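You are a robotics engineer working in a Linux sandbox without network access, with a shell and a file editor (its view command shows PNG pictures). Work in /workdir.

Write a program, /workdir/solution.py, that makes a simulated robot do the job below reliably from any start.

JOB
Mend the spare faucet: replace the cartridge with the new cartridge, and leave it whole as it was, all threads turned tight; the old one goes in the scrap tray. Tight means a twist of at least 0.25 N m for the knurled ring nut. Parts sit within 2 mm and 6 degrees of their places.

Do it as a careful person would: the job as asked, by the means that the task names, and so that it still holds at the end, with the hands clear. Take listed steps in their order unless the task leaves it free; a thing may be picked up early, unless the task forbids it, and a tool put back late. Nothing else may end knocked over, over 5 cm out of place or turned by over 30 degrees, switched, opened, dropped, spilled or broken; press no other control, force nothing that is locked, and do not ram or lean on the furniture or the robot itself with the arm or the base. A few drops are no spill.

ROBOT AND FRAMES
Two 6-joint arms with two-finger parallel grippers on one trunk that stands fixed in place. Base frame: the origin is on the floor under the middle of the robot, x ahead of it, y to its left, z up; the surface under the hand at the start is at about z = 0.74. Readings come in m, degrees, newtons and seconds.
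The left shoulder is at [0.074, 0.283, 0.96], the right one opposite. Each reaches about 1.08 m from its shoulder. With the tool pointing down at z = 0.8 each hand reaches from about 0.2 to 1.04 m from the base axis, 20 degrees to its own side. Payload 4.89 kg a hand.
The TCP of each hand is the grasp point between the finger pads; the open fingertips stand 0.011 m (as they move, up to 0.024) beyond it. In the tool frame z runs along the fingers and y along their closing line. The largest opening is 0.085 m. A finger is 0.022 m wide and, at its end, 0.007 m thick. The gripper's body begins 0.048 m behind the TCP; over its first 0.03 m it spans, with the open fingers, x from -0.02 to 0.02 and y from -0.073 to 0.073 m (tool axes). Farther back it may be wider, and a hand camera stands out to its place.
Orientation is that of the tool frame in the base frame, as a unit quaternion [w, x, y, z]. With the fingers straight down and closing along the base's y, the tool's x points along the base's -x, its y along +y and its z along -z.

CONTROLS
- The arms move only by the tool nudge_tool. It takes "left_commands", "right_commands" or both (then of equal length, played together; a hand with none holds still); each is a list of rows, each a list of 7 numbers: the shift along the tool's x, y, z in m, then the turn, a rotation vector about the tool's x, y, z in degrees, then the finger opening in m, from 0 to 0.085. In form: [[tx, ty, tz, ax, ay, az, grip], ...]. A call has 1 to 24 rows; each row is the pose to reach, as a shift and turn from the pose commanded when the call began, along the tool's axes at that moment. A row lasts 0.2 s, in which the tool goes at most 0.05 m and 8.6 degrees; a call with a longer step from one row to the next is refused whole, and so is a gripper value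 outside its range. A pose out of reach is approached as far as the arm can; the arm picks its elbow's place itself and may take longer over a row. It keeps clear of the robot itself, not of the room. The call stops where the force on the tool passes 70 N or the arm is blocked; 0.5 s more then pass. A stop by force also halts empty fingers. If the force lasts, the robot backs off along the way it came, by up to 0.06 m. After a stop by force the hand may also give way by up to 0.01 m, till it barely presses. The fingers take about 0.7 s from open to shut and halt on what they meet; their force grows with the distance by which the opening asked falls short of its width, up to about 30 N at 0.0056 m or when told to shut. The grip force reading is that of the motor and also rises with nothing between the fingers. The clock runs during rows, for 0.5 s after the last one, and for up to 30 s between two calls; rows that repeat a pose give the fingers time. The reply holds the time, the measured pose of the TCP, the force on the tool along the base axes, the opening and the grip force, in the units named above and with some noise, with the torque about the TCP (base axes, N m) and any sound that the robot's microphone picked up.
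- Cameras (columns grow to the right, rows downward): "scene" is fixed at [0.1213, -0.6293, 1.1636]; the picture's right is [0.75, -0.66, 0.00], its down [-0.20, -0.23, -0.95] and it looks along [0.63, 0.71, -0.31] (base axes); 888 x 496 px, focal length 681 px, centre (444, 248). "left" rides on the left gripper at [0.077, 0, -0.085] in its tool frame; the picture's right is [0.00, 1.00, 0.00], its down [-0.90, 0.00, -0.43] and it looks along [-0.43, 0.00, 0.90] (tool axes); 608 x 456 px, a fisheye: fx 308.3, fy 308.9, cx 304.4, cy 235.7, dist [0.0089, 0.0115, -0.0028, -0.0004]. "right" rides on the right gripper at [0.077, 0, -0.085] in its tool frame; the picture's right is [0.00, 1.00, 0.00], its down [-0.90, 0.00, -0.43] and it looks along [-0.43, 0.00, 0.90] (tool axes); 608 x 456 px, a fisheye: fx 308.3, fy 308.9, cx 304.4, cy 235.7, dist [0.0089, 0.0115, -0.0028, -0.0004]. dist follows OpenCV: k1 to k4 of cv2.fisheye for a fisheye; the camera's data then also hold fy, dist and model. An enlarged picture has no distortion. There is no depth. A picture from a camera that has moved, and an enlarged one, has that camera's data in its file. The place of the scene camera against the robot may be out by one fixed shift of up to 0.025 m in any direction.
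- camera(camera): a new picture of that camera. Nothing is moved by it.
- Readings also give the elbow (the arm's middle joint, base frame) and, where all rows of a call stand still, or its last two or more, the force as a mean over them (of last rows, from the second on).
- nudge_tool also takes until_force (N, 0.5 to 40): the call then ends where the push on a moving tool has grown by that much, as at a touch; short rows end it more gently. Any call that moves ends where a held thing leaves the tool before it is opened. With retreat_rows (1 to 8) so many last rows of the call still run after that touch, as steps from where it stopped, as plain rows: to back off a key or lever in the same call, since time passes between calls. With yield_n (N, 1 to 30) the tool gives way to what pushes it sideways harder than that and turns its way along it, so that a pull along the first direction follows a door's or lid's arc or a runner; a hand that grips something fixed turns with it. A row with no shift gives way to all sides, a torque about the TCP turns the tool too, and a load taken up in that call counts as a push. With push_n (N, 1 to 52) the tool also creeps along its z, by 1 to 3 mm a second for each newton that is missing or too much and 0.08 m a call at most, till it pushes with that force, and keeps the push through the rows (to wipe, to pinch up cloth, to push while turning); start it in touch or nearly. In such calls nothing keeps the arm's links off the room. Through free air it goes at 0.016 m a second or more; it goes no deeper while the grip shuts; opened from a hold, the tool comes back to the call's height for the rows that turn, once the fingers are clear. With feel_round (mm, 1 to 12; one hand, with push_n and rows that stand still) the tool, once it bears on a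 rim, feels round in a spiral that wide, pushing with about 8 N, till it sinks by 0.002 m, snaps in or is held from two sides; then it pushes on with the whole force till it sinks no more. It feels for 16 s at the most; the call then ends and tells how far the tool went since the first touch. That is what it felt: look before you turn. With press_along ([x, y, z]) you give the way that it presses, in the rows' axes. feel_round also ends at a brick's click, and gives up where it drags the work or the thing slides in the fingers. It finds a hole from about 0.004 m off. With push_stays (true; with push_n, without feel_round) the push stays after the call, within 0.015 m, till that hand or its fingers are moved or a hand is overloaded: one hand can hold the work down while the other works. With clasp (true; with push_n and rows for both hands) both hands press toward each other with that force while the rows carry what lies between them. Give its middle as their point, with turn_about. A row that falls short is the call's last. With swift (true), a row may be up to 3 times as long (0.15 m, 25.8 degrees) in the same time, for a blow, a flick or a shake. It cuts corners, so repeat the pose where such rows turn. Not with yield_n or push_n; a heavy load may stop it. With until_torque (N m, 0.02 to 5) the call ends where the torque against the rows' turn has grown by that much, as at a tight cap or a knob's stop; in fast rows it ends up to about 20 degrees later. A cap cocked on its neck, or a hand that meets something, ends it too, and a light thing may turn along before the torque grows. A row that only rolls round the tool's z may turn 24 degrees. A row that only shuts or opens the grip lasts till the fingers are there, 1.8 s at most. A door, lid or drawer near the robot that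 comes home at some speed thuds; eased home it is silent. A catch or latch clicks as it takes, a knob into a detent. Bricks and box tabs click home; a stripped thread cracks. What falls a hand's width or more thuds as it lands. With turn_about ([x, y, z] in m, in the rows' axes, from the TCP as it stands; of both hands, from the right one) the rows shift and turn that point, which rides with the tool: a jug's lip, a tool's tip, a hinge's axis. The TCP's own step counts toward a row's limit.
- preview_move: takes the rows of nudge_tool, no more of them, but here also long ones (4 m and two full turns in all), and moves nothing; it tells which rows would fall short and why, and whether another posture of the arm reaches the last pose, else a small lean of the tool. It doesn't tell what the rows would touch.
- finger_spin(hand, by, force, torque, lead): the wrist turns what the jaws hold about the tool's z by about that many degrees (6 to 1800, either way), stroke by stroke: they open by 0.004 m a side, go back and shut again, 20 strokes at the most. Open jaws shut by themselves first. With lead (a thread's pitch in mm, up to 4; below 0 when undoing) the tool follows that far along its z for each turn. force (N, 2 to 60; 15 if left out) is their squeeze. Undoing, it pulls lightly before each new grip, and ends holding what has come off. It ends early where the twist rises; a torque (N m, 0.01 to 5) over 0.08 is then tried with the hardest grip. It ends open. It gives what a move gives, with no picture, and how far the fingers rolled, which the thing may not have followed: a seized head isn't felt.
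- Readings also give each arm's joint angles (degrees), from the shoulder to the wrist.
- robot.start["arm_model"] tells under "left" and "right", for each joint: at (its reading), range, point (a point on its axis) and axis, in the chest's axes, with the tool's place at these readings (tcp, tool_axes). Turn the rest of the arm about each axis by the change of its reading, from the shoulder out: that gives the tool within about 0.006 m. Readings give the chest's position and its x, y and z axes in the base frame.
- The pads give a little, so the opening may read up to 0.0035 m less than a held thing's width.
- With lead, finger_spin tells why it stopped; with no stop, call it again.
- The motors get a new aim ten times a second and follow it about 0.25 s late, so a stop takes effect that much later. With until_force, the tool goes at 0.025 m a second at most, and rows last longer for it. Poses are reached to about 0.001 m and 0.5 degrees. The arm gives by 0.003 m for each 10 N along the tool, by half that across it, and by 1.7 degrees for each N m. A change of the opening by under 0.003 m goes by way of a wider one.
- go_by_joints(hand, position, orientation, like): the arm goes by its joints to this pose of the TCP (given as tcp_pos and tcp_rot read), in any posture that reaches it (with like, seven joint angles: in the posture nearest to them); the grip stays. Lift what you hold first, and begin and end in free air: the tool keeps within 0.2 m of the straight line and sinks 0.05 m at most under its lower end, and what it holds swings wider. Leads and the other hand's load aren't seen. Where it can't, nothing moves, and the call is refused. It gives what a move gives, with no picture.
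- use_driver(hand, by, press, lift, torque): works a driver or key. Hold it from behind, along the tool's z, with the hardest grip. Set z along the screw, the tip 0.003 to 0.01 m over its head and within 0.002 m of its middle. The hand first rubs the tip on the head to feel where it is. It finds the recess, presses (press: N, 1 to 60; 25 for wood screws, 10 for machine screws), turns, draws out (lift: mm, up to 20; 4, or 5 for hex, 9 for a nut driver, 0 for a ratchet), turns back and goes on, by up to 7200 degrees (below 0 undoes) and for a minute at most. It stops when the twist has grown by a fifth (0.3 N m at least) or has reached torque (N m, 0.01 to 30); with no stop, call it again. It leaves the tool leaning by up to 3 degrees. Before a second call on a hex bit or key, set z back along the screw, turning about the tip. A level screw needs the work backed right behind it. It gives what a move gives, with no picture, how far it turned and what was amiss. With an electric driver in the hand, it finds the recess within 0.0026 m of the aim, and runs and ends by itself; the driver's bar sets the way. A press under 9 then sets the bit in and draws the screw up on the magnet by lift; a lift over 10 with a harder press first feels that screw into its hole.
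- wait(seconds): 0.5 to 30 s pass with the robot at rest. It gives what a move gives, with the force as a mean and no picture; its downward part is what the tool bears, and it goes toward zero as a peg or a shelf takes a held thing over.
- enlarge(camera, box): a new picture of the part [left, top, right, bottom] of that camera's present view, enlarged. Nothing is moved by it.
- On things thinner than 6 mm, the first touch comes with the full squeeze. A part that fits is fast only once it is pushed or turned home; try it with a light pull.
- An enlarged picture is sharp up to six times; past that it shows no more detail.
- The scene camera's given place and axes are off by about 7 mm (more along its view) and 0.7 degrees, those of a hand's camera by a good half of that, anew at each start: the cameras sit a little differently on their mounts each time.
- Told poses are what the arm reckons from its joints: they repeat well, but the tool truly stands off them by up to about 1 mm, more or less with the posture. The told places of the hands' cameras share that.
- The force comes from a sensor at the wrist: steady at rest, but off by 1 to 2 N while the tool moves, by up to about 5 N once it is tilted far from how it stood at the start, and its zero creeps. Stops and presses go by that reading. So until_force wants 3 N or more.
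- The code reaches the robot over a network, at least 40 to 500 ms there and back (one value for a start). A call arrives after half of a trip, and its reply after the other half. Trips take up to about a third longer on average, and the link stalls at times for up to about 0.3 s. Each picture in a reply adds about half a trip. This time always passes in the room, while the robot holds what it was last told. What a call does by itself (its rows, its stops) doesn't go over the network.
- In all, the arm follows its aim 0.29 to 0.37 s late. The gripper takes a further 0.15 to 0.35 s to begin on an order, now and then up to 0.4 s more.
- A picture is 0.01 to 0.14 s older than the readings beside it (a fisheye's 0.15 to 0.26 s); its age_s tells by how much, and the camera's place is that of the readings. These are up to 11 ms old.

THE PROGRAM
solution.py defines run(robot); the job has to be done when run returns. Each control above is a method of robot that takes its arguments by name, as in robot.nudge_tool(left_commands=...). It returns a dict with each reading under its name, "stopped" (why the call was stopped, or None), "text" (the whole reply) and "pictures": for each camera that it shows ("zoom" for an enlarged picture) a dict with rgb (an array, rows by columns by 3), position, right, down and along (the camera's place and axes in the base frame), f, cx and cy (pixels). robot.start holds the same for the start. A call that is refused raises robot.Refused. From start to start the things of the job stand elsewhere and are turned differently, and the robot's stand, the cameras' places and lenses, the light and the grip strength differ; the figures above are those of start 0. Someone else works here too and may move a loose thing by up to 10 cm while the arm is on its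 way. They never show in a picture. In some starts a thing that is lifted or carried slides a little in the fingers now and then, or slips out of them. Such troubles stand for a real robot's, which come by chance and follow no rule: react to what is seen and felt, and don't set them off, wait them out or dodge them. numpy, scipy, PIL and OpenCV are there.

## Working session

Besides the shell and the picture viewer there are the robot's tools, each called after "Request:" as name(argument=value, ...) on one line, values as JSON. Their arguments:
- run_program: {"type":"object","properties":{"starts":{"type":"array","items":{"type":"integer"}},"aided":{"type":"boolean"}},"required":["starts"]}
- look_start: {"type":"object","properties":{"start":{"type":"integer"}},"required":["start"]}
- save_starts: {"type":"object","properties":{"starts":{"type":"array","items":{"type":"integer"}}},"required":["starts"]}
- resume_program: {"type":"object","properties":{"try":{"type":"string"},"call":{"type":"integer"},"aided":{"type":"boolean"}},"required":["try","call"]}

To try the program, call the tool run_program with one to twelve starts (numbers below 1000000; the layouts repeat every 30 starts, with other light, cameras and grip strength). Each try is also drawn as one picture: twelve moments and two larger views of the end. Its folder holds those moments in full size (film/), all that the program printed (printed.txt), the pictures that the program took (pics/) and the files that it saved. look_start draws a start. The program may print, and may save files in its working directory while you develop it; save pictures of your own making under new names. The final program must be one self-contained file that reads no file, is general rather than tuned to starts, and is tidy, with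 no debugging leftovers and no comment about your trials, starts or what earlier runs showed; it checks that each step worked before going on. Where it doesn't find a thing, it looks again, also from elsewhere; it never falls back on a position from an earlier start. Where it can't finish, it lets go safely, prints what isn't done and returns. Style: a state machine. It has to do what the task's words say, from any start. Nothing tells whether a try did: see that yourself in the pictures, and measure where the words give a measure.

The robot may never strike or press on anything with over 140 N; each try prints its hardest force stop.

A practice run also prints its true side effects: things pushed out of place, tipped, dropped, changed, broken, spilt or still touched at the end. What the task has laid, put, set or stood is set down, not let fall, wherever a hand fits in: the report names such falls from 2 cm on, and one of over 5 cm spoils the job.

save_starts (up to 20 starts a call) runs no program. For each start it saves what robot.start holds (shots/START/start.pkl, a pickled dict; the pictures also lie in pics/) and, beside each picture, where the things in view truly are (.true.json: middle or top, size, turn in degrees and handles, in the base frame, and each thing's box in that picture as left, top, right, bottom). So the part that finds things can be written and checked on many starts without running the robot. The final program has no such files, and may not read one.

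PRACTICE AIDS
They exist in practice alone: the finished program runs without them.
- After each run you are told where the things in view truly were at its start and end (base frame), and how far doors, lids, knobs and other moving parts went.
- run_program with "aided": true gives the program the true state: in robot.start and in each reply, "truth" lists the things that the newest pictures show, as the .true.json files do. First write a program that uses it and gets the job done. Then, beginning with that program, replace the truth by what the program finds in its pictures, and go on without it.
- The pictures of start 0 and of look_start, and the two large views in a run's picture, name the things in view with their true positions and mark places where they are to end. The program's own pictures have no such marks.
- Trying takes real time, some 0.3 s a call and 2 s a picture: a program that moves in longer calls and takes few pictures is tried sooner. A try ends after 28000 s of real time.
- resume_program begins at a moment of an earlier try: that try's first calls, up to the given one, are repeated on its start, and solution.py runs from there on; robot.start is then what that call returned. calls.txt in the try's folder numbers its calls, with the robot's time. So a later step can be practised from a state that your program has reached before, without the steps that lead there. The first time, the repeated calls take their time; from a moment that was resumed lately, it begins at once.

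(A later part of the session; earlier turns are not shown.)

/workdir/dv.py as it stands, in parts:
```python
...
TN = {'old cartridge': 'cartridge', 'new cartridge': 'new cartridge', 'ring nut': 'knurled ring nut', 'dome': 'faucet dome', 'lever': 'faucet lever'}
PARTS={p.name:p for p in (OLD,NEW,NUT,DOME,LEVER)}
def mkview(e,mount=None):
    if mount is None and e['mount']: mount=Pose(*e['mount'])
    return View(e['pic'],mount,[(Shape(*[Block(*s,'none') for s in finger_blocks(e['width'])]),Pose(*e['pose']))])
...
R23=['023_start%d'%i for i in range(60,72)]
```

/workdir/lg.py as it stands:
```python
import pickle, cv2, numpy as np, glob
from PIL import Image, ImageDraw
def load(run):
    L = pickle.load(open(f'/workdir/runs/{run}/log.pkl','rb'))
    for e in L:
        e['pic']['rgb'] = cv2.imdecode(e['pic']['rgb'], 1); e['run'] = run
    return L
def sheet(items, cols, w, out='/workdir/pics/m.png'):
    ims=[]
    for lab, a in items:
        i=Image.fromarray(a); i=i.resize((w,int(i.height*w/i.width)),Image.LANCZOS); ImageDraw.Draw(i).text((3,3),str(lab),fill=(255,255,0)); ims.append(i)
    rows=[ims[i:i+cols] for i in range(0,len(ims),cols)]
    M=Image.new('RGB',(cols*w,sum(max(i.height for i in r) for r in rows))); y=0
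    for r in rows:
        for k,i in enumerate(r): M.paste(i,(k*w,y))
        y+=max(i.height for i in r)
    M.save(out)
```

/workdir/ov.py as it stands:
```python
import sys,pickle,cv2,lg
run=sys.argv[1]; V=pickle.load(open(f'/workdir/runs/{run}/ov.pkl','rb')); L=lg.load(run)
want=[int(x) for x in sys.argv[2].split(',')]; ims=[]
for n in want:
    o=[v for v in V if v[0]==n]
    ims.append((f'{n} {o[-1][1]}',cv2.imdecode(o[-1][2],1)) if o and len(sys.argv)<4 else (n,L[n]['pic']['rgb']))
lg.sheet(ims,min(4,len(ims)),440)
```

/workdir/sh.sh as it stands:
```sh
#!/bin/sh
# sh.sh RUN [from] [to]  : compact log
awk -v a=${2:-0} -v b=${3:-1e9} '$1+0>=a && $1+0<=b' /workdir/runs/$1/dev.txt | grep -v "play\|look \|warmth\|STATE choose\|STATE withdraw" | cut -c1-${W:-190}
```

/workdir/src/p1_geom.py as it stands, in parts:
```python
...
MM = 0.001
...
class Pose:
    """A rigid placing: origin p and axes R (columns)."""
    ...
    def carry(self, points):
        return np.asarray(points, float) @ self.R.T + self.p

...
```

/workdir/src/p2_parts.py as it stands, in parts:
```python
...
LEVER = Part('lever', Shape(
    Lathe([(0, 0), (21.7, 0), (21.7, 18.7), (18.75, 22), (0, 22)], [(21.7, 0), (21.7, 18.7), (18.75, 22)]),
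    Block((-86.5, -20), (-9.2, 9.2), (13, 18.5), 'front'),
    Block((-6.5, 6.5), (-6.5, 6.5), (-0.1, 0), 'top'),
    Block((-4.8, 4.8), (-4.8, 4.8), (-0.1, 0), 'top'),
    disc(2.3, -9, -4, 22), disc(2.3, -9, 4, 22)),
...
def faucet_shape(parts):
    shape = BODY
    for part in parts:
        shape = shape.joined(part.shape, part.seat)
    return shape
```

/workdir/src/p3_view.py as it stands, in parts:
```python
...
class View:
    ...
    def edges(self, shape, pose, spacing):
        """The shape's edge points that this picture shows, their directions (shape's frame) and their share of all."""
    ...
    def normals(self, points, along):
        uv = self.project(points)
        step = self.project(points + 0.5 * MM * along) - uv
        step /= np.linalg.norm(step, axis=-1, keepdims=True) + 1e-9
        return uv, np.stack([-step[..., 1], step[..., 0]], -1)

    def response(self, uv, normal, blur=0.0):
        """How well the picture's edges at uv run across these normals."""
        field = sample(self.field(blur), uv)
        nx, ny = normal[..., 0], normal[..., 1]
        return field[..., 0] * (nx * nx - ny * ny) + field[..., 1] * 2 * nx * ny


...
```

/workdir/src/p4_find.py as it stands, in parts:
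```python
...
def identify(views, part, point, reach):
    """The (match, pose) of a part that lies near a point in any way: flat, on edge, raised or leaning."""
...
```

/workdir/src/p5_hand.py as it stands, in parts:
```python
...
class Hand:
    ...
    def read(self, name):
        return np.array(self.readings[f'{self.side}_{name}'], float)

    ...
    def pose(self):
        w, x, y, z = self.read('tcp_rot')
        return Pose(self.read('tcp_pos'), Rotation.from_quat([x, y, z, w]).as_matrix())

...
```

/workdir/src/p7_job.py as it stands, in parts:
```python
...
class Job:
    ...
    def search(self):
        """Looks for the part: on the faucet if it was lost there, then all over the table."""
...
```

```bash
cd /workdir; for r in 74 75 76 77 78 79; do echo == $r; W=165 ./sh.sh 027_start$r 55 | grep  "TROUBLE\|PLAN\|IDENT\|spot" | awk '{ if ($2=="PLAN" && last=="PLAN") next; last=$2; print }' | sed 's/  */ /g'; done
```

```text
== 74
 67.6 IDENT lever 0.85 (622.3 -26.4 762.0 y79.9 t180.0) mid[616.6 -58.3 751.1] T[[0.616, -0.059, 0.751] y260.0 t180 z0.74] 8.7s
 67.6 PLAN right [-72. 0. 15.5] 0.0184 p [ 0.607 -0.11 0.763] yaw -100 lean [ 59. -11. 0.] j7 -103 pad [-8. -0. 20.] stance 55 0.0s
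 133.4 spot (440.0 -29.0 757.8 y90.0 t55.0) [65. -0. 0.] j7 94 0.5s
 173.1 IDENT lever 0.87 (443.1 -42.9 740.1 y91.7 t0.0) mid[444.1 -75.3 751.1] T[[0.444, -0.076, 0.751] y91.0 t0 z0.74] 6.6s
 218.7 TROUBLE Dropped('injected drop of the dome') T[[0.459, 0.136, 0.756] y266.0 t180 z0.74]
 232.6 IDENT dome 0.92 (459.4 136.1 772.8 y-0.3 t180.0) mid[459.4 136.1 756.4] T[[0.459, 0.136, 0.756] y266.0 t180 z0.74] 2.2s
 232.6 PLAN left [ 0. 0. 14.] 0.052000000000000005 p [0.449 0.131 0.77 ] yaw 28 lean [ 21. -40. 0.] j7 60 pad [-0. 0. 16.] stance 90 0.6s
 270.8 spot (500.0 43.6 766.1 y180.0 t90.0) [45. -0. 0.] j7 -40 0.9s
 305.8 IDENT dome 0.84 (500.4 44.2 766.5 y-179.3 t90.0) mid[500.2 60.5 766.5] T[[0.5, 0.06, 0.767] y90.0 t90 z0.735] 4.4s
 305.8 PLAN left [ 0. 0. 14.] 0.052000000000000005 p [0.5 0.069 0.778] yaw 91 lean [-45. -1. 0.] j7 99 pad [ 0. -0. 16.] stance 0 0.2s
 346.3 spot (500.0 40.0 740.0 y-90.0 t0.0) [-45. 0. 0.] j7 -79 0.2s
 380.5 IDENT dome 0.87 (500.4 40.0 740.0 y-0.3 t0.0) mid[500.4 40. 756.4] T[[0.5, 0.04, 0.757] y193.0 t0 z0.74] 2.0s
 407.5 TROUBLE Dropped('injected drop of the dome') T[[0.548, 0.064, 0.757] y191.0 t0 z0.74]
 419.7 IDENT dome 0.88 (548.6 64.4 740.0 y-0.3 t0.0) mid[548.6 64.4 756.4] T[[0.548, 0.064, 0.757] y191.0 t0 z0.74] 2.0s
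== 75
 77.0 TROUBLE Dropped('injected drop of the lever') T[[0.468, 0.159, 0.751] y-4.0 t0 z0.74]
 101.5 IDENT lever 0.82 (501.2 158.0 742.0 y-3.4 t5.4) mid[469.3 159. 754.4] T[[0.468, 0.159, 0.751] y-4.0 t0 z0.74] 7.8s
 135.4 TROUBLE Dropped('injected drop of the dome') T[[0.494, 0.02, 0.757] y240.0 t180 z0.74]
 150.3 IDENT dome 0.92 (494.4 19.3 772.8 y-0.2 t180.0) mid[494.4 19.3 756.4] T[[0.494, 0.02, 0.756] y240.0 t180 z0.74] 1.8s
 150.3 PLAN left [ 0. 0. 14.] 0.052000000000000005 p [0.492 0.008 0.77 ] yaw -101 lean [44. -9. 0.] j7 -47 pad [ 0. 0. 16.] stance 90 0.4s
 198.7 spot (440.0 -3.6 766.1 y-0.0 t90.0) [-45. -1. 0.] j7 -67 0.6s
 237.7 IDENT dome 0.85 (440.6 -3.4 766.6 y179.8 t90.0) mid[440.5 -19.7 766.6] T[[0.44, -0.019, 0.767] y-90.0 t90 z0.73] 2.5s
 237.7 PLAN left [ 0. 0. 14.] 0.052000000000000005 p [ 0.44 -0.027 0.78 ] yaw 90 lean [35. -0. 0.] j7 142 pad [ 0. 0. 16.] stance 0 0.2s
 280.0 spot (460.0 60.0 740.0 y90.0 t0.0) [55. 0. 0.] j7 -31 0.3s
 320.1 IDENT dome 0.93 (460.1 59.5 740.0 y-0.5 t0.0) mid[460.1 59.5 756.4] T[[0.46, 0.06, 0.757] y40.0 t0 z0.74] 2.4s
 350.4 TROUBLE Dropped('injected drop of the dome') T[[0.563, 0.059, 0.757] y47.0 t180 z0.74]
 365.3 IDENT dome 0.93 (564.1 58.2 772.8 y-0.2 t180.0) mid[564.1 58.2 756.4] T[[0.564, 0.059, 0.756] y47.0 t180 z0.74] 2.2s
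 365.3 PLAN left [ 0. 0. 14.] 0.052000000000000005 p [0.57 0.048 0.77 ] yaw -59 lean [39. 23. 0.] j7 -21 pad [ 0. -0. 16.] stance 90 0.6s
 406.7 spot (460.0 76.4 766.3 y0.0 t90.0) [-45. 2. 0.] j7 -82 0.8s
 445.9 IDENT dome 0.86 (463.3 76.1 766.1 y-179.8 t90.0) mid[463.4 59.7 766.1] T[[0.463, 0.06, 0.766] y90.0 t90 z0.732] 2.8s
 445.9 PLAN left [ 0. 0. 14.] 0.052000000000000005 p [0.463 0.051 0.777] yaw -90 lean [45. 0. 0.] j7 -38 pad [ 0. 0. 16.] stance 0 0.2s
 488.9 spot (440.0 60.0 740.0 y-100.0 t0.0) [-45. -0. 0.] j7 -80 0.3s
 528.4 IDENT dome 0.92 (440.2 59.6 740.0 y-0.8 t0.0) mid[440.2 59.6 756.4] T[[0.44, 0.06, 0.757] y157.0 t0 z0.74] 2.3s
== 76
 66.8 IDENT lever 0.77 (480.5 -68.5 740.1 y32.9 t0.0) mid[453.3 -86.1 751.1] T[[0.453, -0.084, 0.751] y31.0 t0 z0.74] 8.3s
 112.1 TROUBLE Dropped('injected drop of the dome') T[[0.455, 0.076, 0.756] y259.0 t180 z0.74]
 125.9 IDENT dome 0.78 (454.5 75.5 772.8 y-0.0 t180.0) mid[454.5 75.5 756.4] T[[0.455, 0.076, 0.756] y259.0 t180 z0.74] 3.8s
 125.9 PLAN left [ 0. 0. 14.] 0.052000000000000005 p [0.465 0.079 0.77 ] yaw 18 lean [-14. 43. 0.] j7 25 pad [ 0. 0. 16.] stance 90 0.5s
 165.2 spot (417.2 -183.9 766.1 y-170.0 t90.0) [-44. -8. 0.] j7 -32 2.4s
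 223.3 IDENT dome 0.85 (431.6 -180.7 766.6 y12.2 t90.0) mid[ 435. -196.7 766.6] T[[0.434, -0.197, 0.767] y-78.0 t90 z0.738] 4.6s
 223.3 PLAN right [ 0. 0. 14.] 0.052000000000000005 p [ 0.437 -0.205 0.778] yaw -78 lean [44. 10. 0.] j7 -57 pad [ 0. -0. 16.] stance 0 0.2s
 263.7 spot (360.0 -20.0 740.0 y100.0 t0.0) [45. -1. 0.] j7 67 0.5s
 306.0 IDENT dome 0.87 (360.6 -19.2 740.0 y-0.2 t0.0) mid[360.6 -19.2 756.4] T[[0.36, -0.02, 0.757] y173.0 t0 z0.74] 2.3s
 349.9 TROUBLE Dropped('injected drop of the dome') T[[0.461, -0.14, 0.756] y242.0 t180 z0.74]
 363.7 IDENT dome 0.88 (461.8 -139.8 772.8 y-0.1 t180.0) mid[ 461.8 -139.8 756.4] T[[0.461, -0.14, 0.756] y242.0 t180 z0.74] 2.1s
 368.8 PLAN left [ 0. 0. 14.] 0.052000000000000005 p [ 0.459 -0.131 0.772] yaw -75 lean [-34. -9. 0.] j7 -34 pad [ 0. 0. 16.] stance 90 0.9s
 403.9 spot (400.0 3.6 766.3 y-0.0 t90.0) [55. 0. 0.] j7 -26 0.7s
 441.9 IDENT dome 0.75 (403.5 2.8 766.9 y-179.0 t90.0) mid[403.2 19.2 766.9] T[[0.404, 0.02, 0.766] y-90.0 t90 z0.732] 8.3s
 441.9 PLAN left [ 0. 0. 14.] 0.052000000000000005 p [0.403 0.028 0.778] yaw 91 lean [-45. -1. 0.] j7 111 pad [ 0. 0. 16.] stance 0 0.2s
 486.1 spot (400.0 -20.0 740.0 y-90.0 t0.0) [-45. 0. 0.] j7 -64 0.3s
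 520.8 IDENT dome 0.66 (399.0 -21.3 740.0 y0.0 t0.0) mid[399. -21.3 756.4] T[[0.4, -0.02, 0.757] y156.0 t0 z0.74] 8.6s
== 77
 69.8 IDENT lever 0.87 (524.4 50.4 740.1 y59.1 t0.0) mid[507.8 22.6 751.1] T[[0.507, 0.023, 0.751] y59.0 t0 z0.74] 4.9s
 97.5 TROUBLE Dropped('injected drop of the dome') T[[0.445, -0.028, 0.758] y120.0 t179 z0.741]
 110.1 IDENT dome 0.92 (445.2 -30.8 772.8 y-0.0 t180.0) mid[445.2 -30.8 756.4] T[[0.446, -0.029, 0.756] y114.0 t180 z0.74] 1.9s
 110.1 PLAN left [ 0. 0. 14.] 0.052000000000000005 p [ 0.435 -0.036 0.77 ] yaw 28 lean [ 21. -40. 0.] j7 80 pad [-0. 0. 16.] stance 90 0.5s
 151.3 spot (420.0 -83.6 766.4 y-0.0 t90.0) [-44. -1. 0.] j7 -54 0.6s
 206.8 IDENT dome 0.58 (488.3 28.0 765.4 y-92.0 t74.3) mid[499.9 17.3 769.8] T[[0.417, -0.097, 0.767] y90.0 t90 z0.732] 8.0s
 220.9 IDENT dome 0.85 (417.8 -80.8 766.8 y179.0 t90.0) mid[417.6 -97.2 766.8] T[[0.417, -0.097, 0.767] y90.0 t90 z0.732] 4.3s
 228.4 PLAN right [ 0. 0. 14.] 0.052000000000000005 p [ 0.417 -0.105 0.779] yaw 89 lean [40. -1. 0.] j7 83 pad [ 0. 0. 16.] stance 0 0.2s
 264.5 spot (400.0 0.0 740.0 y-90.0 t0.0) [-50. -0. 0.] j7 28 0.3s
 301.5 IDENT dome 0.93 (398.9 -1.0 740.0 y-0.4 t0.0) mid[398.9 -1. 756.4] T[[0.399, 0.0, 0.757] y25.0 t0 z0.74] 2.0s
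 345.5 TROUBLE Dropped('injected drop of the dome') T[[0.476, 0.221, 0.756] y-43.0 t180 z0.74]
 359.0 IDENT dome 0.93 (475.1 219.9 772.8 y-0.3 t180.0) mid[475.1 219.9 756.4] T[[0.476, 0.221, 0.756] y-43.0 t180 z0.74] 2.0s
 359.0 PLAN left [ 0. 0. 14.] 0.052000000000000005 p [0.473 0.209 0.77 ] yaw -101 lean [44. -9. 0.] j7 -63 pad [ 0. -0. 16.] stance 90 0.6s
 399.1 spot (380.0 -16.4 766.4 y180.0 t90.0) [45. 2. 0.] j7 -31 0.4s
 439.0 IDENT dome 0.79 (375.6 -17.8 766.1 y-0.1 t90.0) mid[375.6 -1.4 766.1] T[[0.376, 0.0, 0.767] y270.0 t90 z0.738] 4.2s
 439.0 PLAN left [ 0. 0. 14.] 0.052000000000000005 p [0.376 0.008 0.777] yaw 90 lean [-45. 0. 0.] j7 114 pad [ 0. -0. 16.] stance 0 0.2s
 478.7 spot (380.0 0.0 740.0 y-100.0 t0.0) [-45. -0. 0.] j7 -66 0.4s
 511.9 IDENT dome 0.93 (379.4 -0.5 740.0 y-0.5 t0.0) mid[379.4 -0.5 756.4] T[[0.38, 0.001, 0.757] y175.0 t0 z0.74] 2.1s
== 78
 58.5 TROUBLE Dropped('injected drop of the lever') T[[0.65, 0.02, 0.751] y259.0 t0 z0.74]
 78.1 IDENT lever 0.84 (641.4 -12.0 740.1 y-101.1 t0.0) mid[647.6 19.8 751.1] T[[0.65, 0.02, 0.751] y259.0 t0 z0.74] 7.2s
 109.5 TROUBLE Dropped('injected drop of the dome') T[[0.579, -0.101, 0.757] y0.0 t0 z0.74]
 145.3 IDENT dome 0.87 (580.3 -102.1 740.0 y-0.2 t0.0) mid[ 580.3 -102.1 756.4] T[[0.579, -0.101, 0.757] y0.0 t0 z0.74] 1.9s
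 181.4 TROUBLE Dropped('injected drop of the dome') T[[0.357, 0.02, 0.759] y-17.0 t170 z0.736]
 206.3 IDENT dome 0.31 (773.2 -27.3 757.0 y-5.3 t38.9) mid[783.4 -26.1 769.8] T[[0.36, 0.013, 0.756] y-12.0 t180 z0.74] 6.5s
 219.7 IDENT dome 0.48 (682.9 19.3 780.6 y-0.0 t114.6) mid[668. 19.4 773.8] T[[0.36, 0.013, 0.756] y-12.0 t180 z0.74] 7.9s
 249.3 IDENT dome 0.91 (358.4 14.0 772.8 y-0.2 t180.0) mid[358.4 14. 756.4] T[[0.36, 0.013, 0.756] y-12.0 t180 z0.74] 2.2s
 249.3 PLAN left [ 0. 0. 14.] 0.052000000000000005 p [0.368 0.008 0.77 ] yaw -33 lean [24. 38. 0.] j7 3 pad [ 0. -0. 16.] stance 90 0.6s
 294.4 spot (560.0 -83.6 766.1 y-180.0 t90.0) [-41. -1. 0.] j7 -63 0.4s
 299.6 TROUBLE Dropped('the dome slipped out of the fingers') T[[0.628, -0.259, 0.767] y132.0 t90 z0.732]
 321.6 IDENT dome 0.64 (315.7 -196.7 772.6 y0.0 t107.0) mid[ 300. -196.7 767.9] T[[0.76, -0.139, 0.767] y132.0 t90 z0.73] 7.9s
 321.6 PLAN right [ 0. 0. 14.] 0.052000000000000005 p [ 0.305 -0.197 0.784] yaw 0 lean [-0. 10. 0.] j7 -16 pad [-0. 0. 16.] stance 90 0.2s
 337.2 TROUBLE Setback('the dome is not where it was') T[[0.76, -0.139, 0.767] y132.0 t90 z0.73]
 363.3 IDENT dome 0.44 (302.0 -216.3 797.2 y-28.2 t111.8) mid[ 286.8 -216.2 791.2] T[[0.76, -0.139, 0.767] y132.0 t90 z0.73] 7.6s
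 378.8 IDENT dome 0.41 (326.1 -390.3 779.4 y-90.2 t90.0) mid[ 309.7 -390.3 779.4] T[[0.76, -0.139, 0.767] y132.0 t90 z0.73] 7.3s
 424.4 IDENT dome 0.47 (354.4 -573.9 766.5 y0.2 t90.0) mid[ 354.4 -590.3 766.5] T[[0.76, -0.139, 0.767] y132.0 t90 z0.73] 7.8s
 438.6 IDENT dome 0.42 (448.5 -573.5 775.8 y-179.8 t90.0) mid[ 448.6 -589.9 775.8] T[[0.76, -0.139, 0.767] y132.0 t90 z0.73] 7.5s
 473.7 IDENT dome 0.50 (774.2 -26.6 777.2 y166.1 t134.1) mid[785.9 -25.3 765.9] T[[0.76, -0.139, 0.767] y132.0 t90 z0.73] 7.1s
 487.9 IDENT dome 0.85 (749.7 -127.7 766.3 y42.4 t90.0) mid[ 760.7 -139.8 766.3] T[[0.76, -0.139, 0.767] y132.0 t90 z0.73] 6.6s
 499.2 PLAN right [ 0. 0. 14.] 0.052000000000000005 p [ 0.767 -0.146 0.778] yaw -48 lean [33. 30. 0.] j7 -39 pad [-0. 0. 16.] stance 0 0.2s
 538.8 spot (540.0 -20.0 740.0 y100.0 t0.0) [45. -1. 0.] j7 74 0.3s
 579.9 IDENT dome 0.91 (538.5 -20.4 740.0 y-0.3 t0.0) mid[538.5 -20.4 756.4] T[[0.54, -0.021, 0.757] y-48.0 t0 z0.74] 2.5s
== 79
 68.7 TROUBLE Dropped('the lever slipped out of the fingers') T[[0.445, 0.036, 0.751] y-68.0 t0 z0.74]
 91.4 IDENT lever 0.86 (456.9 4.1 740.1 y-68.7 t0.0) mid[445.2 34.3 751.1] T[[0.445, 0.036, 0.751] y-68.0 t0 z0.74] 8.0s
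 125.7 TROUBLE Dropped('injected drop of the dome') T[[0.349, -0.051, 0.762] y115.0 t153 z0.736]
 174.7 IDENT dome 0.89 (362.0 -40.6 772.8 y-0.2 t180.0) mid[362. -40.6 756.4] T[[0.363, -0.041, 0.756] y120.0 t180 z0.74] 2.2s
 174.7 PLAN right [ 0. 0. 14.] 0.052000000000000005 p [ 0.37 -0.033 0.77 ] yaw 42 lean [-30. 34. 0.] j7 3 pad [ 0. -0. 16.] stance 90 0.6s
 217.5 spot (480.0 -116.4 766.4 y-0.0 t90.0) [45. -2. 0.] j7 90 0.6s
 222.4 TROUBLE Dropped('the dome slipped out of the fingers') T[[0.622, 0.035, 0.768] y71.0 t180 z0.752]
 240.3 IDENT dome 0.91 (621.4 35.6 784.2 y-0.8 t180.0) mid[621.4 35.6 767.8] T[[0.622, 0.035, 0.768] y71.0 t180 z0.752] 2.2s
 247.1 PLAN left [ 0. 0. 14.] 0.052000000000000005 p [0.613 0.028 0.781] yaw -140 lean [ 29. -35. 0.] j7 -107 pad [ 0. -0. 16.] stance 90 0.8s
 296.1 spot (520.0 136.4 766.5 y-0.0 t90.0) [-45. -1. 0.] j7 -93 1.3s
 335.3 IDENT dome 0.80 (520.9 135.7 766.5 y-0.9 t90.0) mid[520.7 119.3 766.5] T[[0.52, 0.12, 0.766] y89.0 t90 z0.73] 4.5s
 335.3 PLAN left [ 0. 0. 14.] 0.052000000000000005 p [0.521 0.11 0.778] yaw -91 lean [45. -1. 0.] j7 -46 pad [ 0. 0. 16.] stance 0 0.2s
 379.3 spot (500.0 -100.0 740.0 y-90.0 t0.0) [-45. -0. 0.] j7 -60 0.3s
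 386.4 TROUBLE Dropped('the dome slipped out of the fingers') T[[0.598, -0.076, 0.767] y229.0 t90 z0.739]
 409.9 IDENT dome 0.81 (608.3 -63.8 766.5 y138.8 t90.0) mid[597.5 -76.1 766.5] T[[0.599, -0.076, 0.767] y229.0 t90 z0.74] 4.1s
 417.8 PLAN left [ 0. 0. 14.] 0.052000000000000005 p [ 0.59 -0.08 0.778] yaw 54 lean [ 22. -36. 0.] j7 95 pad [ 0. -0. 16.] stance 0 0.2s
 454.5 spot (500.0 160.0 740.0 y60.0 t0.0) [50. -3. 0.] j7 -47 1.0s
 493.8 IDENT dome 0.90 (500.2 161.2 740.0 y-0.6 t0.0) mid[500.2 161.2 756.4] T[[0.5, 0.162, 0.757] y-25.0 t0 z0.74] 2.2s
 523.8 TROUBLE Dropped('injected drop of the dome') T[[0.529, -0.028, 0.759] y137.0 t178 z0.741]
 538.5 IDENT dome 0.92 (529.0 -28.1 772.8 y-0.2 t180.0) mid[529. -28.1 756.4] T[[0.529, -0.027, 0.756] y137.0 t180 z0.74] 2.2s
 538.5 PLAN left [ 0. 0. 14.] 0.052000000000000005 p [ 0.518 -0.03 0.77 ] yaw -171 lean [ 7. -44. 0.] j7 -135 pad [ 0. 0. 16.] stance 90 0.6s
 555.4 TROUBLE Setback('the left arm fell short of its goal') T[[0.529, -0.027, 0.756] y137.0 t180 z0.74]
 571.7 IDENT dome 0.92 (528.9 -27.7 772.8 y-0.6 t180.0) mid[528.9 -27.7 756.4] T[[0.529, -0.027, 0.756] y137.0 t180 z0.74] 2.2s
 571.7 PLAN left [ 0. 0. 14.] 0.052000000000000005 p [ 0.535 -0.018 0.77 ] yaw 60 lean [-39. 23. 0.] j7 69 pad [ 0. 0. 16.] stance 90 0.8s
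 612.9 spot (520.0 103.6 766.1 y0.0 t90.0) [45. 1. 0.] j7 -46 1.4s
 653.2 IDENT dome 0.83 (519.0 102.3 766.3 y0.1 t90.0) mid[519. 118.7 766.3] T[[0.519, 0.119, 0.767] y89.0 t90 z0.732] 4.8s
 653.2 PLAN left [ 0. 0. 14.] 0.052000000000000005 p [0.519 0.128 0.778] yaw 90 lean [-45. -0. 0.] j7 88 pad [ 0. -0. 16.] stance 0 0.2s
 702.2 spot (520.0 -100.0 740.0 y-100.0 t0.0) [-46. -0. 0.] j7 -59 0.3s
 743.3 IDENT dome 0.85 (519.7 -98.6 740.7 y-0.1 t0.0) mid[519.7 -98.6 757.1] T[[0.52, -0.099, 0.757] y-65.0 t0 z0.74] 2.6s
```

```bash
cd /workdir && grep -n "STOP" runs/027_start77/dev.txt | grep -v "until_force': [45]}" | cut -c1-190; awk '$1+0>=538 && $1+0<=558' runs/027_start79/dev.txt | grep -v "glance\|warmth" | cut -c1-170; grep -B6 -A2 "injected drop of the lever" runs/027_start77/dev.txt | cut -c1-170;  awk '$1+0>=299 && $1+0<=338' runs/027_start78/dev.txt | grep -v "play" | cut -c1-170
```

```text
213: 338.4     play 2 {'until_force': 6} STOP l p[460.7 183.9 796.7] yaw -89.0 lean 69 w 52.6 F[-1.3  1.9  7.6] Tz 0.21
 538.5   look 60 left zoom
 538.5   part dome 0.92 (529.1 -28.1 772.2 y-0.2 t179.7) mid[529.  -28.1 755.8] T[[0.529, -0.027, 0.756] y137.0 t180 z0.74] 0.4s
 538.5   IDENT dome 0.92 (529.0 -28.1 772.8 y-0.2 t180.0) mid[529.  -28.1 756.4] T[[0.529, -0.027, 0.756] y137.0 t180 z0.74] 2.2s
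 538.5 STATE grasp dome
 538.5 STATE turn_up dome
 538.5   PLAN left [ 0.  0. 14.] 0.052000000000000005 p [ 0.518 -0.03   0.77 ] yaw -171 lean [  7. -44.   0.] j7 -135 pad [ 0.  0. 16.] stance 90 0.6s
 545.9     play 16   l p[590.8   6.3 940. ] yaw -60.1 lean 0 w 85.1 F[-0.7 -0.4 -0.1] Tz 0.00
 547.2   look 61 left zoom
 549.4     play 4   l p[467.6 -62.7 939.4] yaw -59.9 lean 0 w 85.1 F[-0.2 -0.4 -0.6] Tz -0.03
 550.7   look 62 left zoom
 550.7   part dome 0.90 (529.3 -27.8 771.1 y-0.4 t179.7) mid[529.3 -27.9 754.7] T[[0.529, -0.027, 0.756] y137.0 t180 z0.74] 0.5s
 550.7   PLAN left [ 0.  0. 14.] 0.052000000000000005 p [ 0.536 -0.037  0.77 ] yaw -52 lean [35. 28.  0.] j7 -11 pad [ 0.  0. 16.] stance 90 0.6s
 555.4     play 12   l p[ 551.3  -63.9 1000.5] yaw -52.4 lean 42 w 70.4 F[-1.5  1.  -1.6] Tz -0.06
 555.4 TROUBLE Setback('the left arm fell short of its goal') T[[0.529, -0.027, 0.756] y137.0 t180 z0.74]
 555.4 STATE withdraw dome
 555.4 STATE search dome
  44.5     ['heard: pop']
  46.8     play 8   l p[625.1  10.7 915.8] yaw 59.1 lean 0 w 43.6 F[-0.4 -0.7 -1.5] Tz -0.02
  48.2     play 3   l p[624.8  10.7 940.5] yaw 59.1 lean 0 w 43.6 F[-1.2  0.2 -1.9] Tz -0.01
  49.7     play 4   l p[517.6  50.4 939.9] yaw 59.1 lean 9 w 43.6 F[ 0.4 -1.  -1.1] Tz -0.02
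  49.7     ['heard: thud']
  51.2     play 1   l p[517.7  50.3 939.8] yaw 59.1 lean 9 w 85.3 F[-0.1 -1.  -0.5] Tz -0.02
  51.2 TROUBLE Dropped('injected drop of the lever') T[[0.507, 0.023, 0.751] y59.0 t0 z0.74]
  51.2 STATE withdraw lever
  51.2 STATE search lever
 299.6 TROUBLE Dropped('the dome slipped out of the fingers') T[[0.628, -0.259, 0.767] y132.0 t90 z0.732]
 299.6 STATE withdraw dome
 301.1 STATE search dome
 308.6   look 42 right wide
 308.6   tray None [0.758, -0.348, 0.75]
 311.1   look 43 right zoom
 311.1   glance dome 0.62 (328.4 -414.7 766.4 y179.9 t83.7) T[[0.76, -0.139, 0.767] y132.0 t90 z0.73] 0.9s
 313.6   look 44 right zoom
 313.6   glance dome 0.70 (329.5 -194.0 766.4 y180.0 t83.7) T[[0.76, -0.139, 0.767] y132.0 t90 z0.73] 1.0s
 318.3   look 45 right zoom
 321.6   look 46 right zoom
 321.6   part dome 0.64 (315.7 -196.7 769.7 y0.0 t107.0) mid[ 300.  -196.7  764.9] T[[0.76, -0.139, 0.767] y132.0 t90 z0.73] 0.6s
 321.6   IDENT dome 0.64 (315.7 -196.7 772.6 y0.0 t107.0) mid[ 300.  -196.7  767.9] T[[0.76, -0.139, 0.767] y132.0 t90 z0.73] 7.9s
 321.6 STATE grasp dome
 321.6 STATE turn_up dome
 321.6   PLAN right [ 0.  0. 14.] 0.052000000000000005 p [ 0.305 -0.197  0.784] yaw 0 lean [-0. 10.  0.] j7 -16 pad [-0.  0. 16.] stance 90 0.2s
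 333.9   look 47 right zoom
 337.2   look 48 right zoom
 337.2   part dome 0.43 (302.9 -190.1 774.8 y-0.0 t110.3) mid[ 287.5 -190.   769.1] T[[0.76, -0.139, 0.767] y132.0 t90 z0.73] 0.5s
 337.2 TROUBLE Setback('the dome is not where it was') T[[0.76, -0.139, 0.767] y132.0 t90 z0.73]
 337.2 STATE withdraw dome
 337.2 STATE search dome
```

```bash
cd /workdir && cat x_drop.py | head -60; cat > w4.py <<'EOF'
exec(open('/workdir/dv.py').read())
for run in R23:
    L=lg.load(run); out=[]
    F=None
    for name in TN:
        w=[e for e in L if e['part']==name and e['tag']=='drop']
        if not w: continue
        e=w[-1]; t=e['truth'].get(TN[name]); F=e['faucet'][0]
        out.append('%s %s t%s'%(name[:3],np.round(np.array(t['centre'])-[F[0],F[1],0],2) if t else None,t and t['tilt']))
    print(run[-2:],F.round(2)[:2],' | '.join(out))
EOF
python3 w4.py; grep -h "DROP\|drop" runs/023_start64/dev.txt runs/023_start71/dev.txt | cut -c1-200 | head -20
```

```text
def prepare(job, robot):
    import types
    seed = int(abs(robot.start['left_tcp_pos'][0] * 1e4 + robot.start['pictures']['scene']['rgb'][::50, ::50].sum()))
    rng = np.random.default_rng(seed)
    forced = seed % 3 != 0
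    print('forced', forced)

    def drop(self):
        hand, part = self.hand, self.part
        _S['state'] = 'drop'
        if forced:
            y = {LEVER: 0.12, DOME: -0.1, NUT: 0.25, OLD: -0.2, NEW: 0.3}[part]
            pitch = rng.choice([85, 85, 125, 135]) if part in (LEVER, DOME, NUT) else 70
            side = 90 * hand.sign
            if part is LEVER and pitch == 85:
                hand.travel(upright([0.46, y, 1.0], 0))
                hand.go(Pose([0.46, y, 0.95], turn([-72 * hand.sign, 0, 0]) @ DOWN))
                hand.go(hand.pose.shifted(-UP * 0.11), touch=6, step=0.005)
            elif pitch <= 85:
                hand.travel(upright([0.46, y, 1.0], side))
                hand.go(upright([0.46, y, 0.95], side, -72))
                hand.go(hand.pose.shifted(-UP * 0.165), touch=6, step=0.005)
            else:
                hand.travel(upright([0.5, y, 1.0], 0))
                hand.go(upright([0.55, y, 1.02], 0, 40))
                hand.go(upright([0.55, y, 1.02], 0, 112))
        else:
            goal = np.array([max(0.43, self.faucet.p[0] - 0.21), 0.5 * self.faucet.p[1] + rng.uniform(-0.1, 0.1), TRAVEL])
            if part in (OLD, NEW):
                goal = np.append(self.faucet.p[:2] + [0, -0.2 if part is OLD else 0.03], TRAVEL)
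            hand.travel(upright(hand.pose.p + (goal - hand.pose.p) * rng.uniform(0.1, 0.8), tool_yaw(hand.pose)))
        at = hand.pose.p
        hand.release(0.085)
        hand.go(hand.pose.shifted(UP * max(0, 1.02 - hand.pose.p[2])))
        hand.go(upright(hand.pose.p, tool_yaw(hand.pose)))
        _S['truth'].pop(_TN[part.name], None)
        for view in self.lookouts(at):
            if _TN[part.name] in _S['truth']:
                break
        t = _S['truth'].get(_TN[part.name])
        print(part.name, forced and pitch, 'from', at.round(2), t and (t['centre'], t['tilt']), t and (self.faucet.local(t['centre']) * 1000).round())
        if t and t['centre'][2] > 0.7:
            c = np.array(t['centre'])
            try:
                hand = self.employ(c, prefer=self.hand.side)
                box = c + np.array(list(itertools.product((-1, 1), (-1, 1), (-0.3, 0.3)))) * (0.07 if part is LEVER else 0.048)
                _S['state'] = 'close'
                for dy in (-0.05, 0.05, 0):
                    hand.travel(upright(hand.toward(np.array([c[0], c[1] + dy, TRAVEL]))))
                    hand.look(box)
            except Setback as e:
                print(e)
        if part is OLD:
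            self.scrapped = True
        return self.finish if part is NEW else self.choose
    job.park = job.scrap = job.fit = types.MethodType(drop, job)
60 [0.76 0.11] old [-0.3  -0.27  0.76] t90 | new [-0.29  0.15  0.76] t90 | rin [-0.2   0.22  0.75] t0 | dom [-0.3  -0.13  0.76] t180 | lev [-0.28 -0.04  0.75] t0
61 [0.75 0.01] old [-0.31 -0.17  0.76] t90 | new [-0.3   0.2   0.78] t0 | rin [-0.29  0.27  0.75] t180 | dom [-0.2  -0.14  0.76] t180 | lev [-0.26  0.06  0.75] t0
62 [0.6  0.03] old [-0.05 -0.12  0.76] t90 | new [0.03 0.05 0.79] t0 | rin [-0.17 -0.03  0.75] t180 | dom [-0.3  -0.01  0.77] t90 | lev [-0.08 -0.09  0.76] t170
63 [0.67 0.02] old [-0.21 -0.18  0.76] t90 | new [-0.21  0.24  0.76] t90 | rin [-0.16  0.23  0.75] t180 | dom [-0.08 -0.18  0.76] t180 | lev [-0.1   0.04  0.76] t154
64 [ 0.69 -0.01] old [ 0.08 -0.18  0.76] t90 | new [0.05 0.12 0.76] t90 | rin [-0.09  0.02  0.76] t0 | dom [-0.51  0.08  0.06] t180 | lev [-0.21 -0.    0.75] t180
65 [0.65 0.1 ] old [-0.19 -0.26  0.76] t90 | new [-0.17  0.03  0.76] t90 | rin [-0.18  0.14  0.76] t90 | dom [-0.19 -0.12  0.76] t180 | lev [-0.06  0.21  0.75] t0
66 [ 0.8  -0.04] old [-0.34 -0.12  0.76] t90 | new [-0.37  0.3   0.76] t90 | rin [-0.33  0.33  0.75] t180 | dom [-0.15 -0.15  0.76] t180 | lev [-0.36  0.17  0.75] t180
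67 [0.66 0.06] old [-0.19 -0.22  0.76] t90 | new [-0.2   0.2   0.77] t70 | rin [-0.2   0.23  0.75] t180 | dom [-0.22 -0.04  0.77] t90 | lev [-0.17  0.    0.75] t0
68 [0.79 0.07] old [-0.32 -0.23  0.76] t90 | new [-0.33  0.19  0.76] t90 | rin [-0.17  0.19  0.75] t0 | dom [-0.34 -0.09  0.76] t180 | lev [-0.32  0.01  0.75] t180
69 [0.81 0.01] old [-0.   -0.09  0.79] t0 | new [-0.25  0.1   0.76] t90 | rin [-0.13 -0.    0.76] t17 | dom [-0.14  0.04  0.76] t0 | lev [0.   0.15 0.76] t89
70 [ 0.69 -0.08] old [ 0.06 -0.13  0.76] t90 | new [-0.08  0.37  0.78] t0 | rin [-0.15  0.01  0.76] t52 | dom [-0.17  0.02  0.76] t0 | lev [-0.2  -0.07  0.75] t180
71 [0.76 0.03] old [-0.3  -0.2   0.76] t83 | new [-0.3   0.22  0.76] t90 | lev [-0.31  0.    0.75] t0
```

```bash
cd /workdir && python3 ov.py 027_start78 42,44,45,46
```

```text
(no output)
```

View /workdir/pics/m.png

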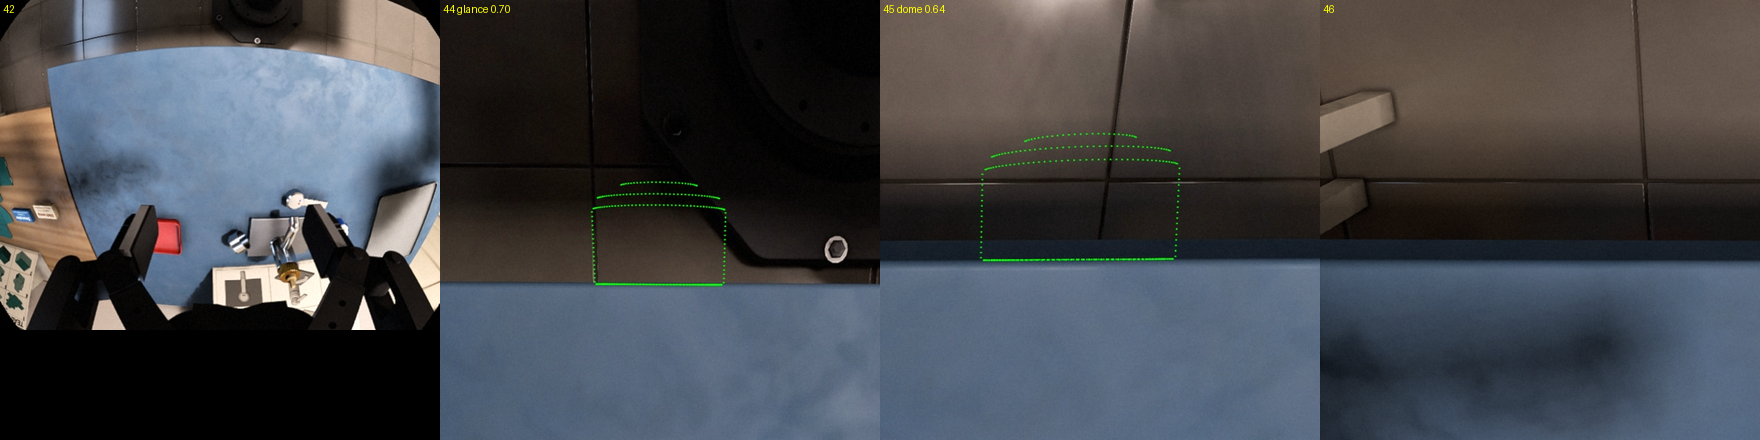

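```bash
cd /workdir && cat > w5.py <<'EOF'
exec(open('/workdir/dv.py').read())
import re,collections
def match2(views, shape, pose):
    found, in_sight = [], 0.0
    for view in views:
        points, along, share = view.edges(shape, pose, 1.5 * MM)
        in_sight += share / len(views)
        if len(points):
            uv, normal = view.normals(pose.carry(points), along @ pose.R.T)
            scale = view.scale(pose.p)
            crowd = cKDTree(uv).query_ball_point(uv, 0.8 * MM * scale, return_length=True)
            offsets = np.linspace(-1, 1, 3) * max(0.7, 0.25 * MM * scale)
            found += list(zip(view.response(uv[:, None] + offsets[:, None] * normal[:, None], normal[:, None]).max(1),1/crowd))
    if len(found) < 30 * len(views): return 0.0
    r,w=np.transpose(found)
    return float(np.average(np.clip(r / 0.7, -0.3, 1),weights=w)) * min(1.0, in_sight / 0.4)
res=collections.defaultdict(list)
for d in sorted(glob.glob('/workdir/runs/02[5-7]_*')):
    run=d.split('/')[-1]; L=None; last=None
    for l in open(d+'/dev.txt'):
        m=re.search(r'look (\d+)',l)
        if m: last=int(m.group(1))
        m=re.search(r'IDENT (.*?) (0\.\d+) .*mid\[(.*?)\] T\[\[(.*?)\]',l)
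        if m:
            p=PARTS[m.group(1)]; mid=np.array(m.group(3).split(),float)/1000; t=np.array(m.group(4).split(','),float)
            true=np.linalg.norm(mid-t)<0.015
            if true and float(m.group(2))>0.82: continue
            L=L or lg.load(run); V=[mkview(L[k]) for k in (last-1,last)]
            for v in V: v.screens.append((faucet_shape([PARTS[n] for n in L[last]['fitted']]),Pose(*L[last]['faucet'])))
            s,po=identify(V,p,mid,0.02)
            print(run[2:],last,p.name[:4],true,m.group(2),'%.2f -> %.2f'%(s,match2(V,p.shape,po)),'t%.0f'%po.tilt,flush=True)
EOF
timeout 570 python3 w5.py | awk '{printf "%s%s", $0, (NR%2?"   ||   ":"\n")}'
```

```text
5_start34 43 old  True 0.82 0.83 -> 0.86 t0   ||   5_start34 63 old  True 0.73 0.73 -> 0.73 t90
5_start34 103 new  True 0.78 0.78 -> 0.82 t90   ||   5_start34 117 new  True 0.78 0.78 -> 0.83 t85
5_start34 181 leve True 0.81 0.64 -> 0.51 t163   ||   5_start39 44 new  True 0.80 0.80 -> 0.84 t90
5_start39 56 new  True 0.79 0.79 -> 0.81 t0   ||   5_start44 23 ring True 0.74 0.72 -> 0.73 t180
5_start44 36 new  True 0.80 0.80 -> 0.80 t0   ||   5_start44 46 new  True 0.81 0.81 -> 0.71 t90
5_start44 88 ring False 0.11 0.12 -> 0.06 t69   ||   6_start46 81 leve True 0.78 0.78 -> 0.57 t172
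6_start46 90 leve True 0.82 0.84 -> 0.82 t0   ||   6_start47 30 new  True 0.80 0.73 -> 0.72 t0
6_start48 31 new  True 0.74 0.74 -> 0.76 t0   ||   6_start49 16 leve True 0.77 0.61 -> 0.31 t105
6_start49 43 new  True 0.73 0.72 -> 0.67 t0   ||   6_start72 32 new  True 0.72 0.72 -> 0.68 t0
6_start73 13 leve True 0.82 0.78 -> 0.26 t90   ||   6_start73 26 ring True 0.79 0.79 -> 0.67 t180
6_start73 59 ring True 0.78 0.78 -> 0.75 t0   ||   6_start73 79 leve True 0.73 0.67 -> 0.53 t90
6_start73 91 leve False 0.54 0.51 -> 0.39 t90   ||   6_start73 93 leve False 0.46 0.44 -> 0.31 t90
6_start73 99 leve False 0.56 0.59 -> 0.40 t84   ||   6_start73 101 leve False 0.53 0.53 -> 0.52 t83
6_start73 108 leve False 0.45 0.41 -> 0.37 t99   ||   6_start73 110 leve False 0.45 0.48 -> 0.48 t90
6_start73 115 leve False 0.91 0.49 -> 0.38 t82   ||   7_start75 13 leve True 0.82 0.81 -> 0.58 t5
7_start76 11 leve True 0.77 0.55 -> 0.53 t174   ||   7_start76 17 dome True 0.78 0.78 -> 0.64 t180
7_start76 51 dome True 0.75 0.74 -> 0.76 t90   ||   7_start76 59 dome True 0.66 0.66 -> 0.54 t0
7_start77 30 dome False 0.58 0.53 -> 0.35 t118   ||   7_start77 57 dome True 0.79 0.79 -> 0.60 t90
7_start78 31 dome False 0.31 0.41 -> 0.36 t136   ||   7_start78 33 dome False 0.48 0.48 -> 0.33 t115
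7_start78 46 dome False 0.64 0.64 -> 0.37 t107   ||   7_start78 56 dome False 0.44 0.48 -> 0.35 t112
7_start78 58 dome False 0.41 0.41 -> 0.23 t90   ||   7_start78 68 dome False 0.47 0.48 -> 0.22 t90
7_start78 70 dome False 0.42 0.41 -> 0.25 t90   ||   7_start78 78 dome False 0.50 0.55 -> 0.50 t134
7_start79 38 dome True 0.80 0.80 -> 0.82 t90   ||   7_start79 46 dome True 0.81 0.81 -> 0.81 t90
```

```bash
cd /workdir && python3 - <<'EOF'
s=open('w5.py').read()
s=s.replace("res=collections","match=match2\nres=collections")
s=s.replace("s,po=identify(V,p,mid,0.02)","hub=np.array(re.search(r'\\((\\S+ \\S+ \\S+) y',l).group(1).split(),float)/1000; s,po=identify(V,p,hub if p is LEVER else mid,0.02)")
s=s.replace("'%.2f -> %.2f'%(s,match2(V,p.shape,po))","'-> %.2f'%s")
open('w5.py','w').write(s)
EOF
timeout 570 python3 w5.py | sort -k4,4 -s | awk '{printf "%s%s", $0, (NR%3?"  ||  ":"\n")}'; python3 ov.py 027_start76 57,58,59,50
```

```text
5_start34 43 old  True 0.82 -> 0.86 t0  ||  5_start34 63 old  True 0.73 -> 0.74 t90  ||  5_start34 103 new  True 0.78 -> 0.82 t90
5_start34 117 new  True 0.78 -> 0.83 t85  ||  5_start39 44 new  True 0.80 -> 0.83 t90  ||  5_start39 56 new  True 0.79 -> 0.81 t0
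5_start44 36 new  True 0.80 -> 0.81 t0  ||  5_start44 46 new  True 0.81 -> 0.85 t90  ||  6_start47 30 new  True 0.80 -> 0.71 t0
6_start48 31 new  True 0.74 -> 0.73 t0  ||  6_start49 43 new  True 0.73 -> 0.69 t0  ||  6_start72 32 new  True 0.72 -> 0.69 t0
5_start44 88 ring False 0.11 -> 0.10 t70  ||  6_start73 91 leve False 0.54 -> 0.50 t90  ||  6_start73 93 leve False 0.46 -> 0.48 t90
6_start73 99 leve False 0.56 -> 0.51 t82  ||  6_start73 101 leve False 0.53 -> 0.52 t78  ||  6_start73 108 leve False 0.45 -> 0.42 t101
6_start73 110 leve False 0.45 -> 0.42 t90  ||  6_start73 115 leve False 0.91 -> 0.39 t11  ||  7_start77 30 dome False 0.58 -> 0.42 t118
7_start78 31 dome False 0.31 -> 0.42 t48  ||  7_start78 33 dome False 0.48 -> 0.42 t96  ||  7_start78 46 dome False 0.64 -> 0.49 t69
7_start78 56 dome False 0.44 -> 0.36 t112  ||  7_start78 58 dome False 0.41 -> 0.35 t90  ||  7_start78 68 dome False 0.47 -> 0.39 t90
7_start78 70 dome False 0.42 -> 0.39 t90  ||  7_start78 78 dome False 0.50 -> 0.55 t134  ||  5_start34 181 leve True 0.81 -> 0.83 t0
5_start44 23 ring True 0.74 -> 0.73 t180  ||  6_start46 81 leve True 0.78 -> 0.79 t173  ||  6_start46 90 leve True 0.82 -> 0.80 t7
6_start49 16 leve True 0.77 -> 0.79 t0  ||  6_start73 13 leve True 0.82 -> 0.83 t90  ||  6_start73 26 ring True 0.79 -> 0.80 t180
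6_start73 59 ring True 0.78 -> 0.77 t0  ||  6_start73 79 leve True 0.73 -> 0.77 t90  ||  7_start75 13 leve True 0.82 -> 0.87 t0
7_start76 11 leve True 0.77 -> 0.78 t0  ||  7_start76 17 dome True 0.78 -> 0.78 t180  ||  7_start76 51 dome True 0.75 -> 0.75 t90
7_start76 59 dome True 0.66 -> 0.66 t0  ||  7_start77 57 dome True 0.79 -> 0.80 t90  ||  7_start79 38 dome True 0.80 -> 0.81 t90
7_start79 46 dome True 0.81 -> 0.82 t90  ||  
```

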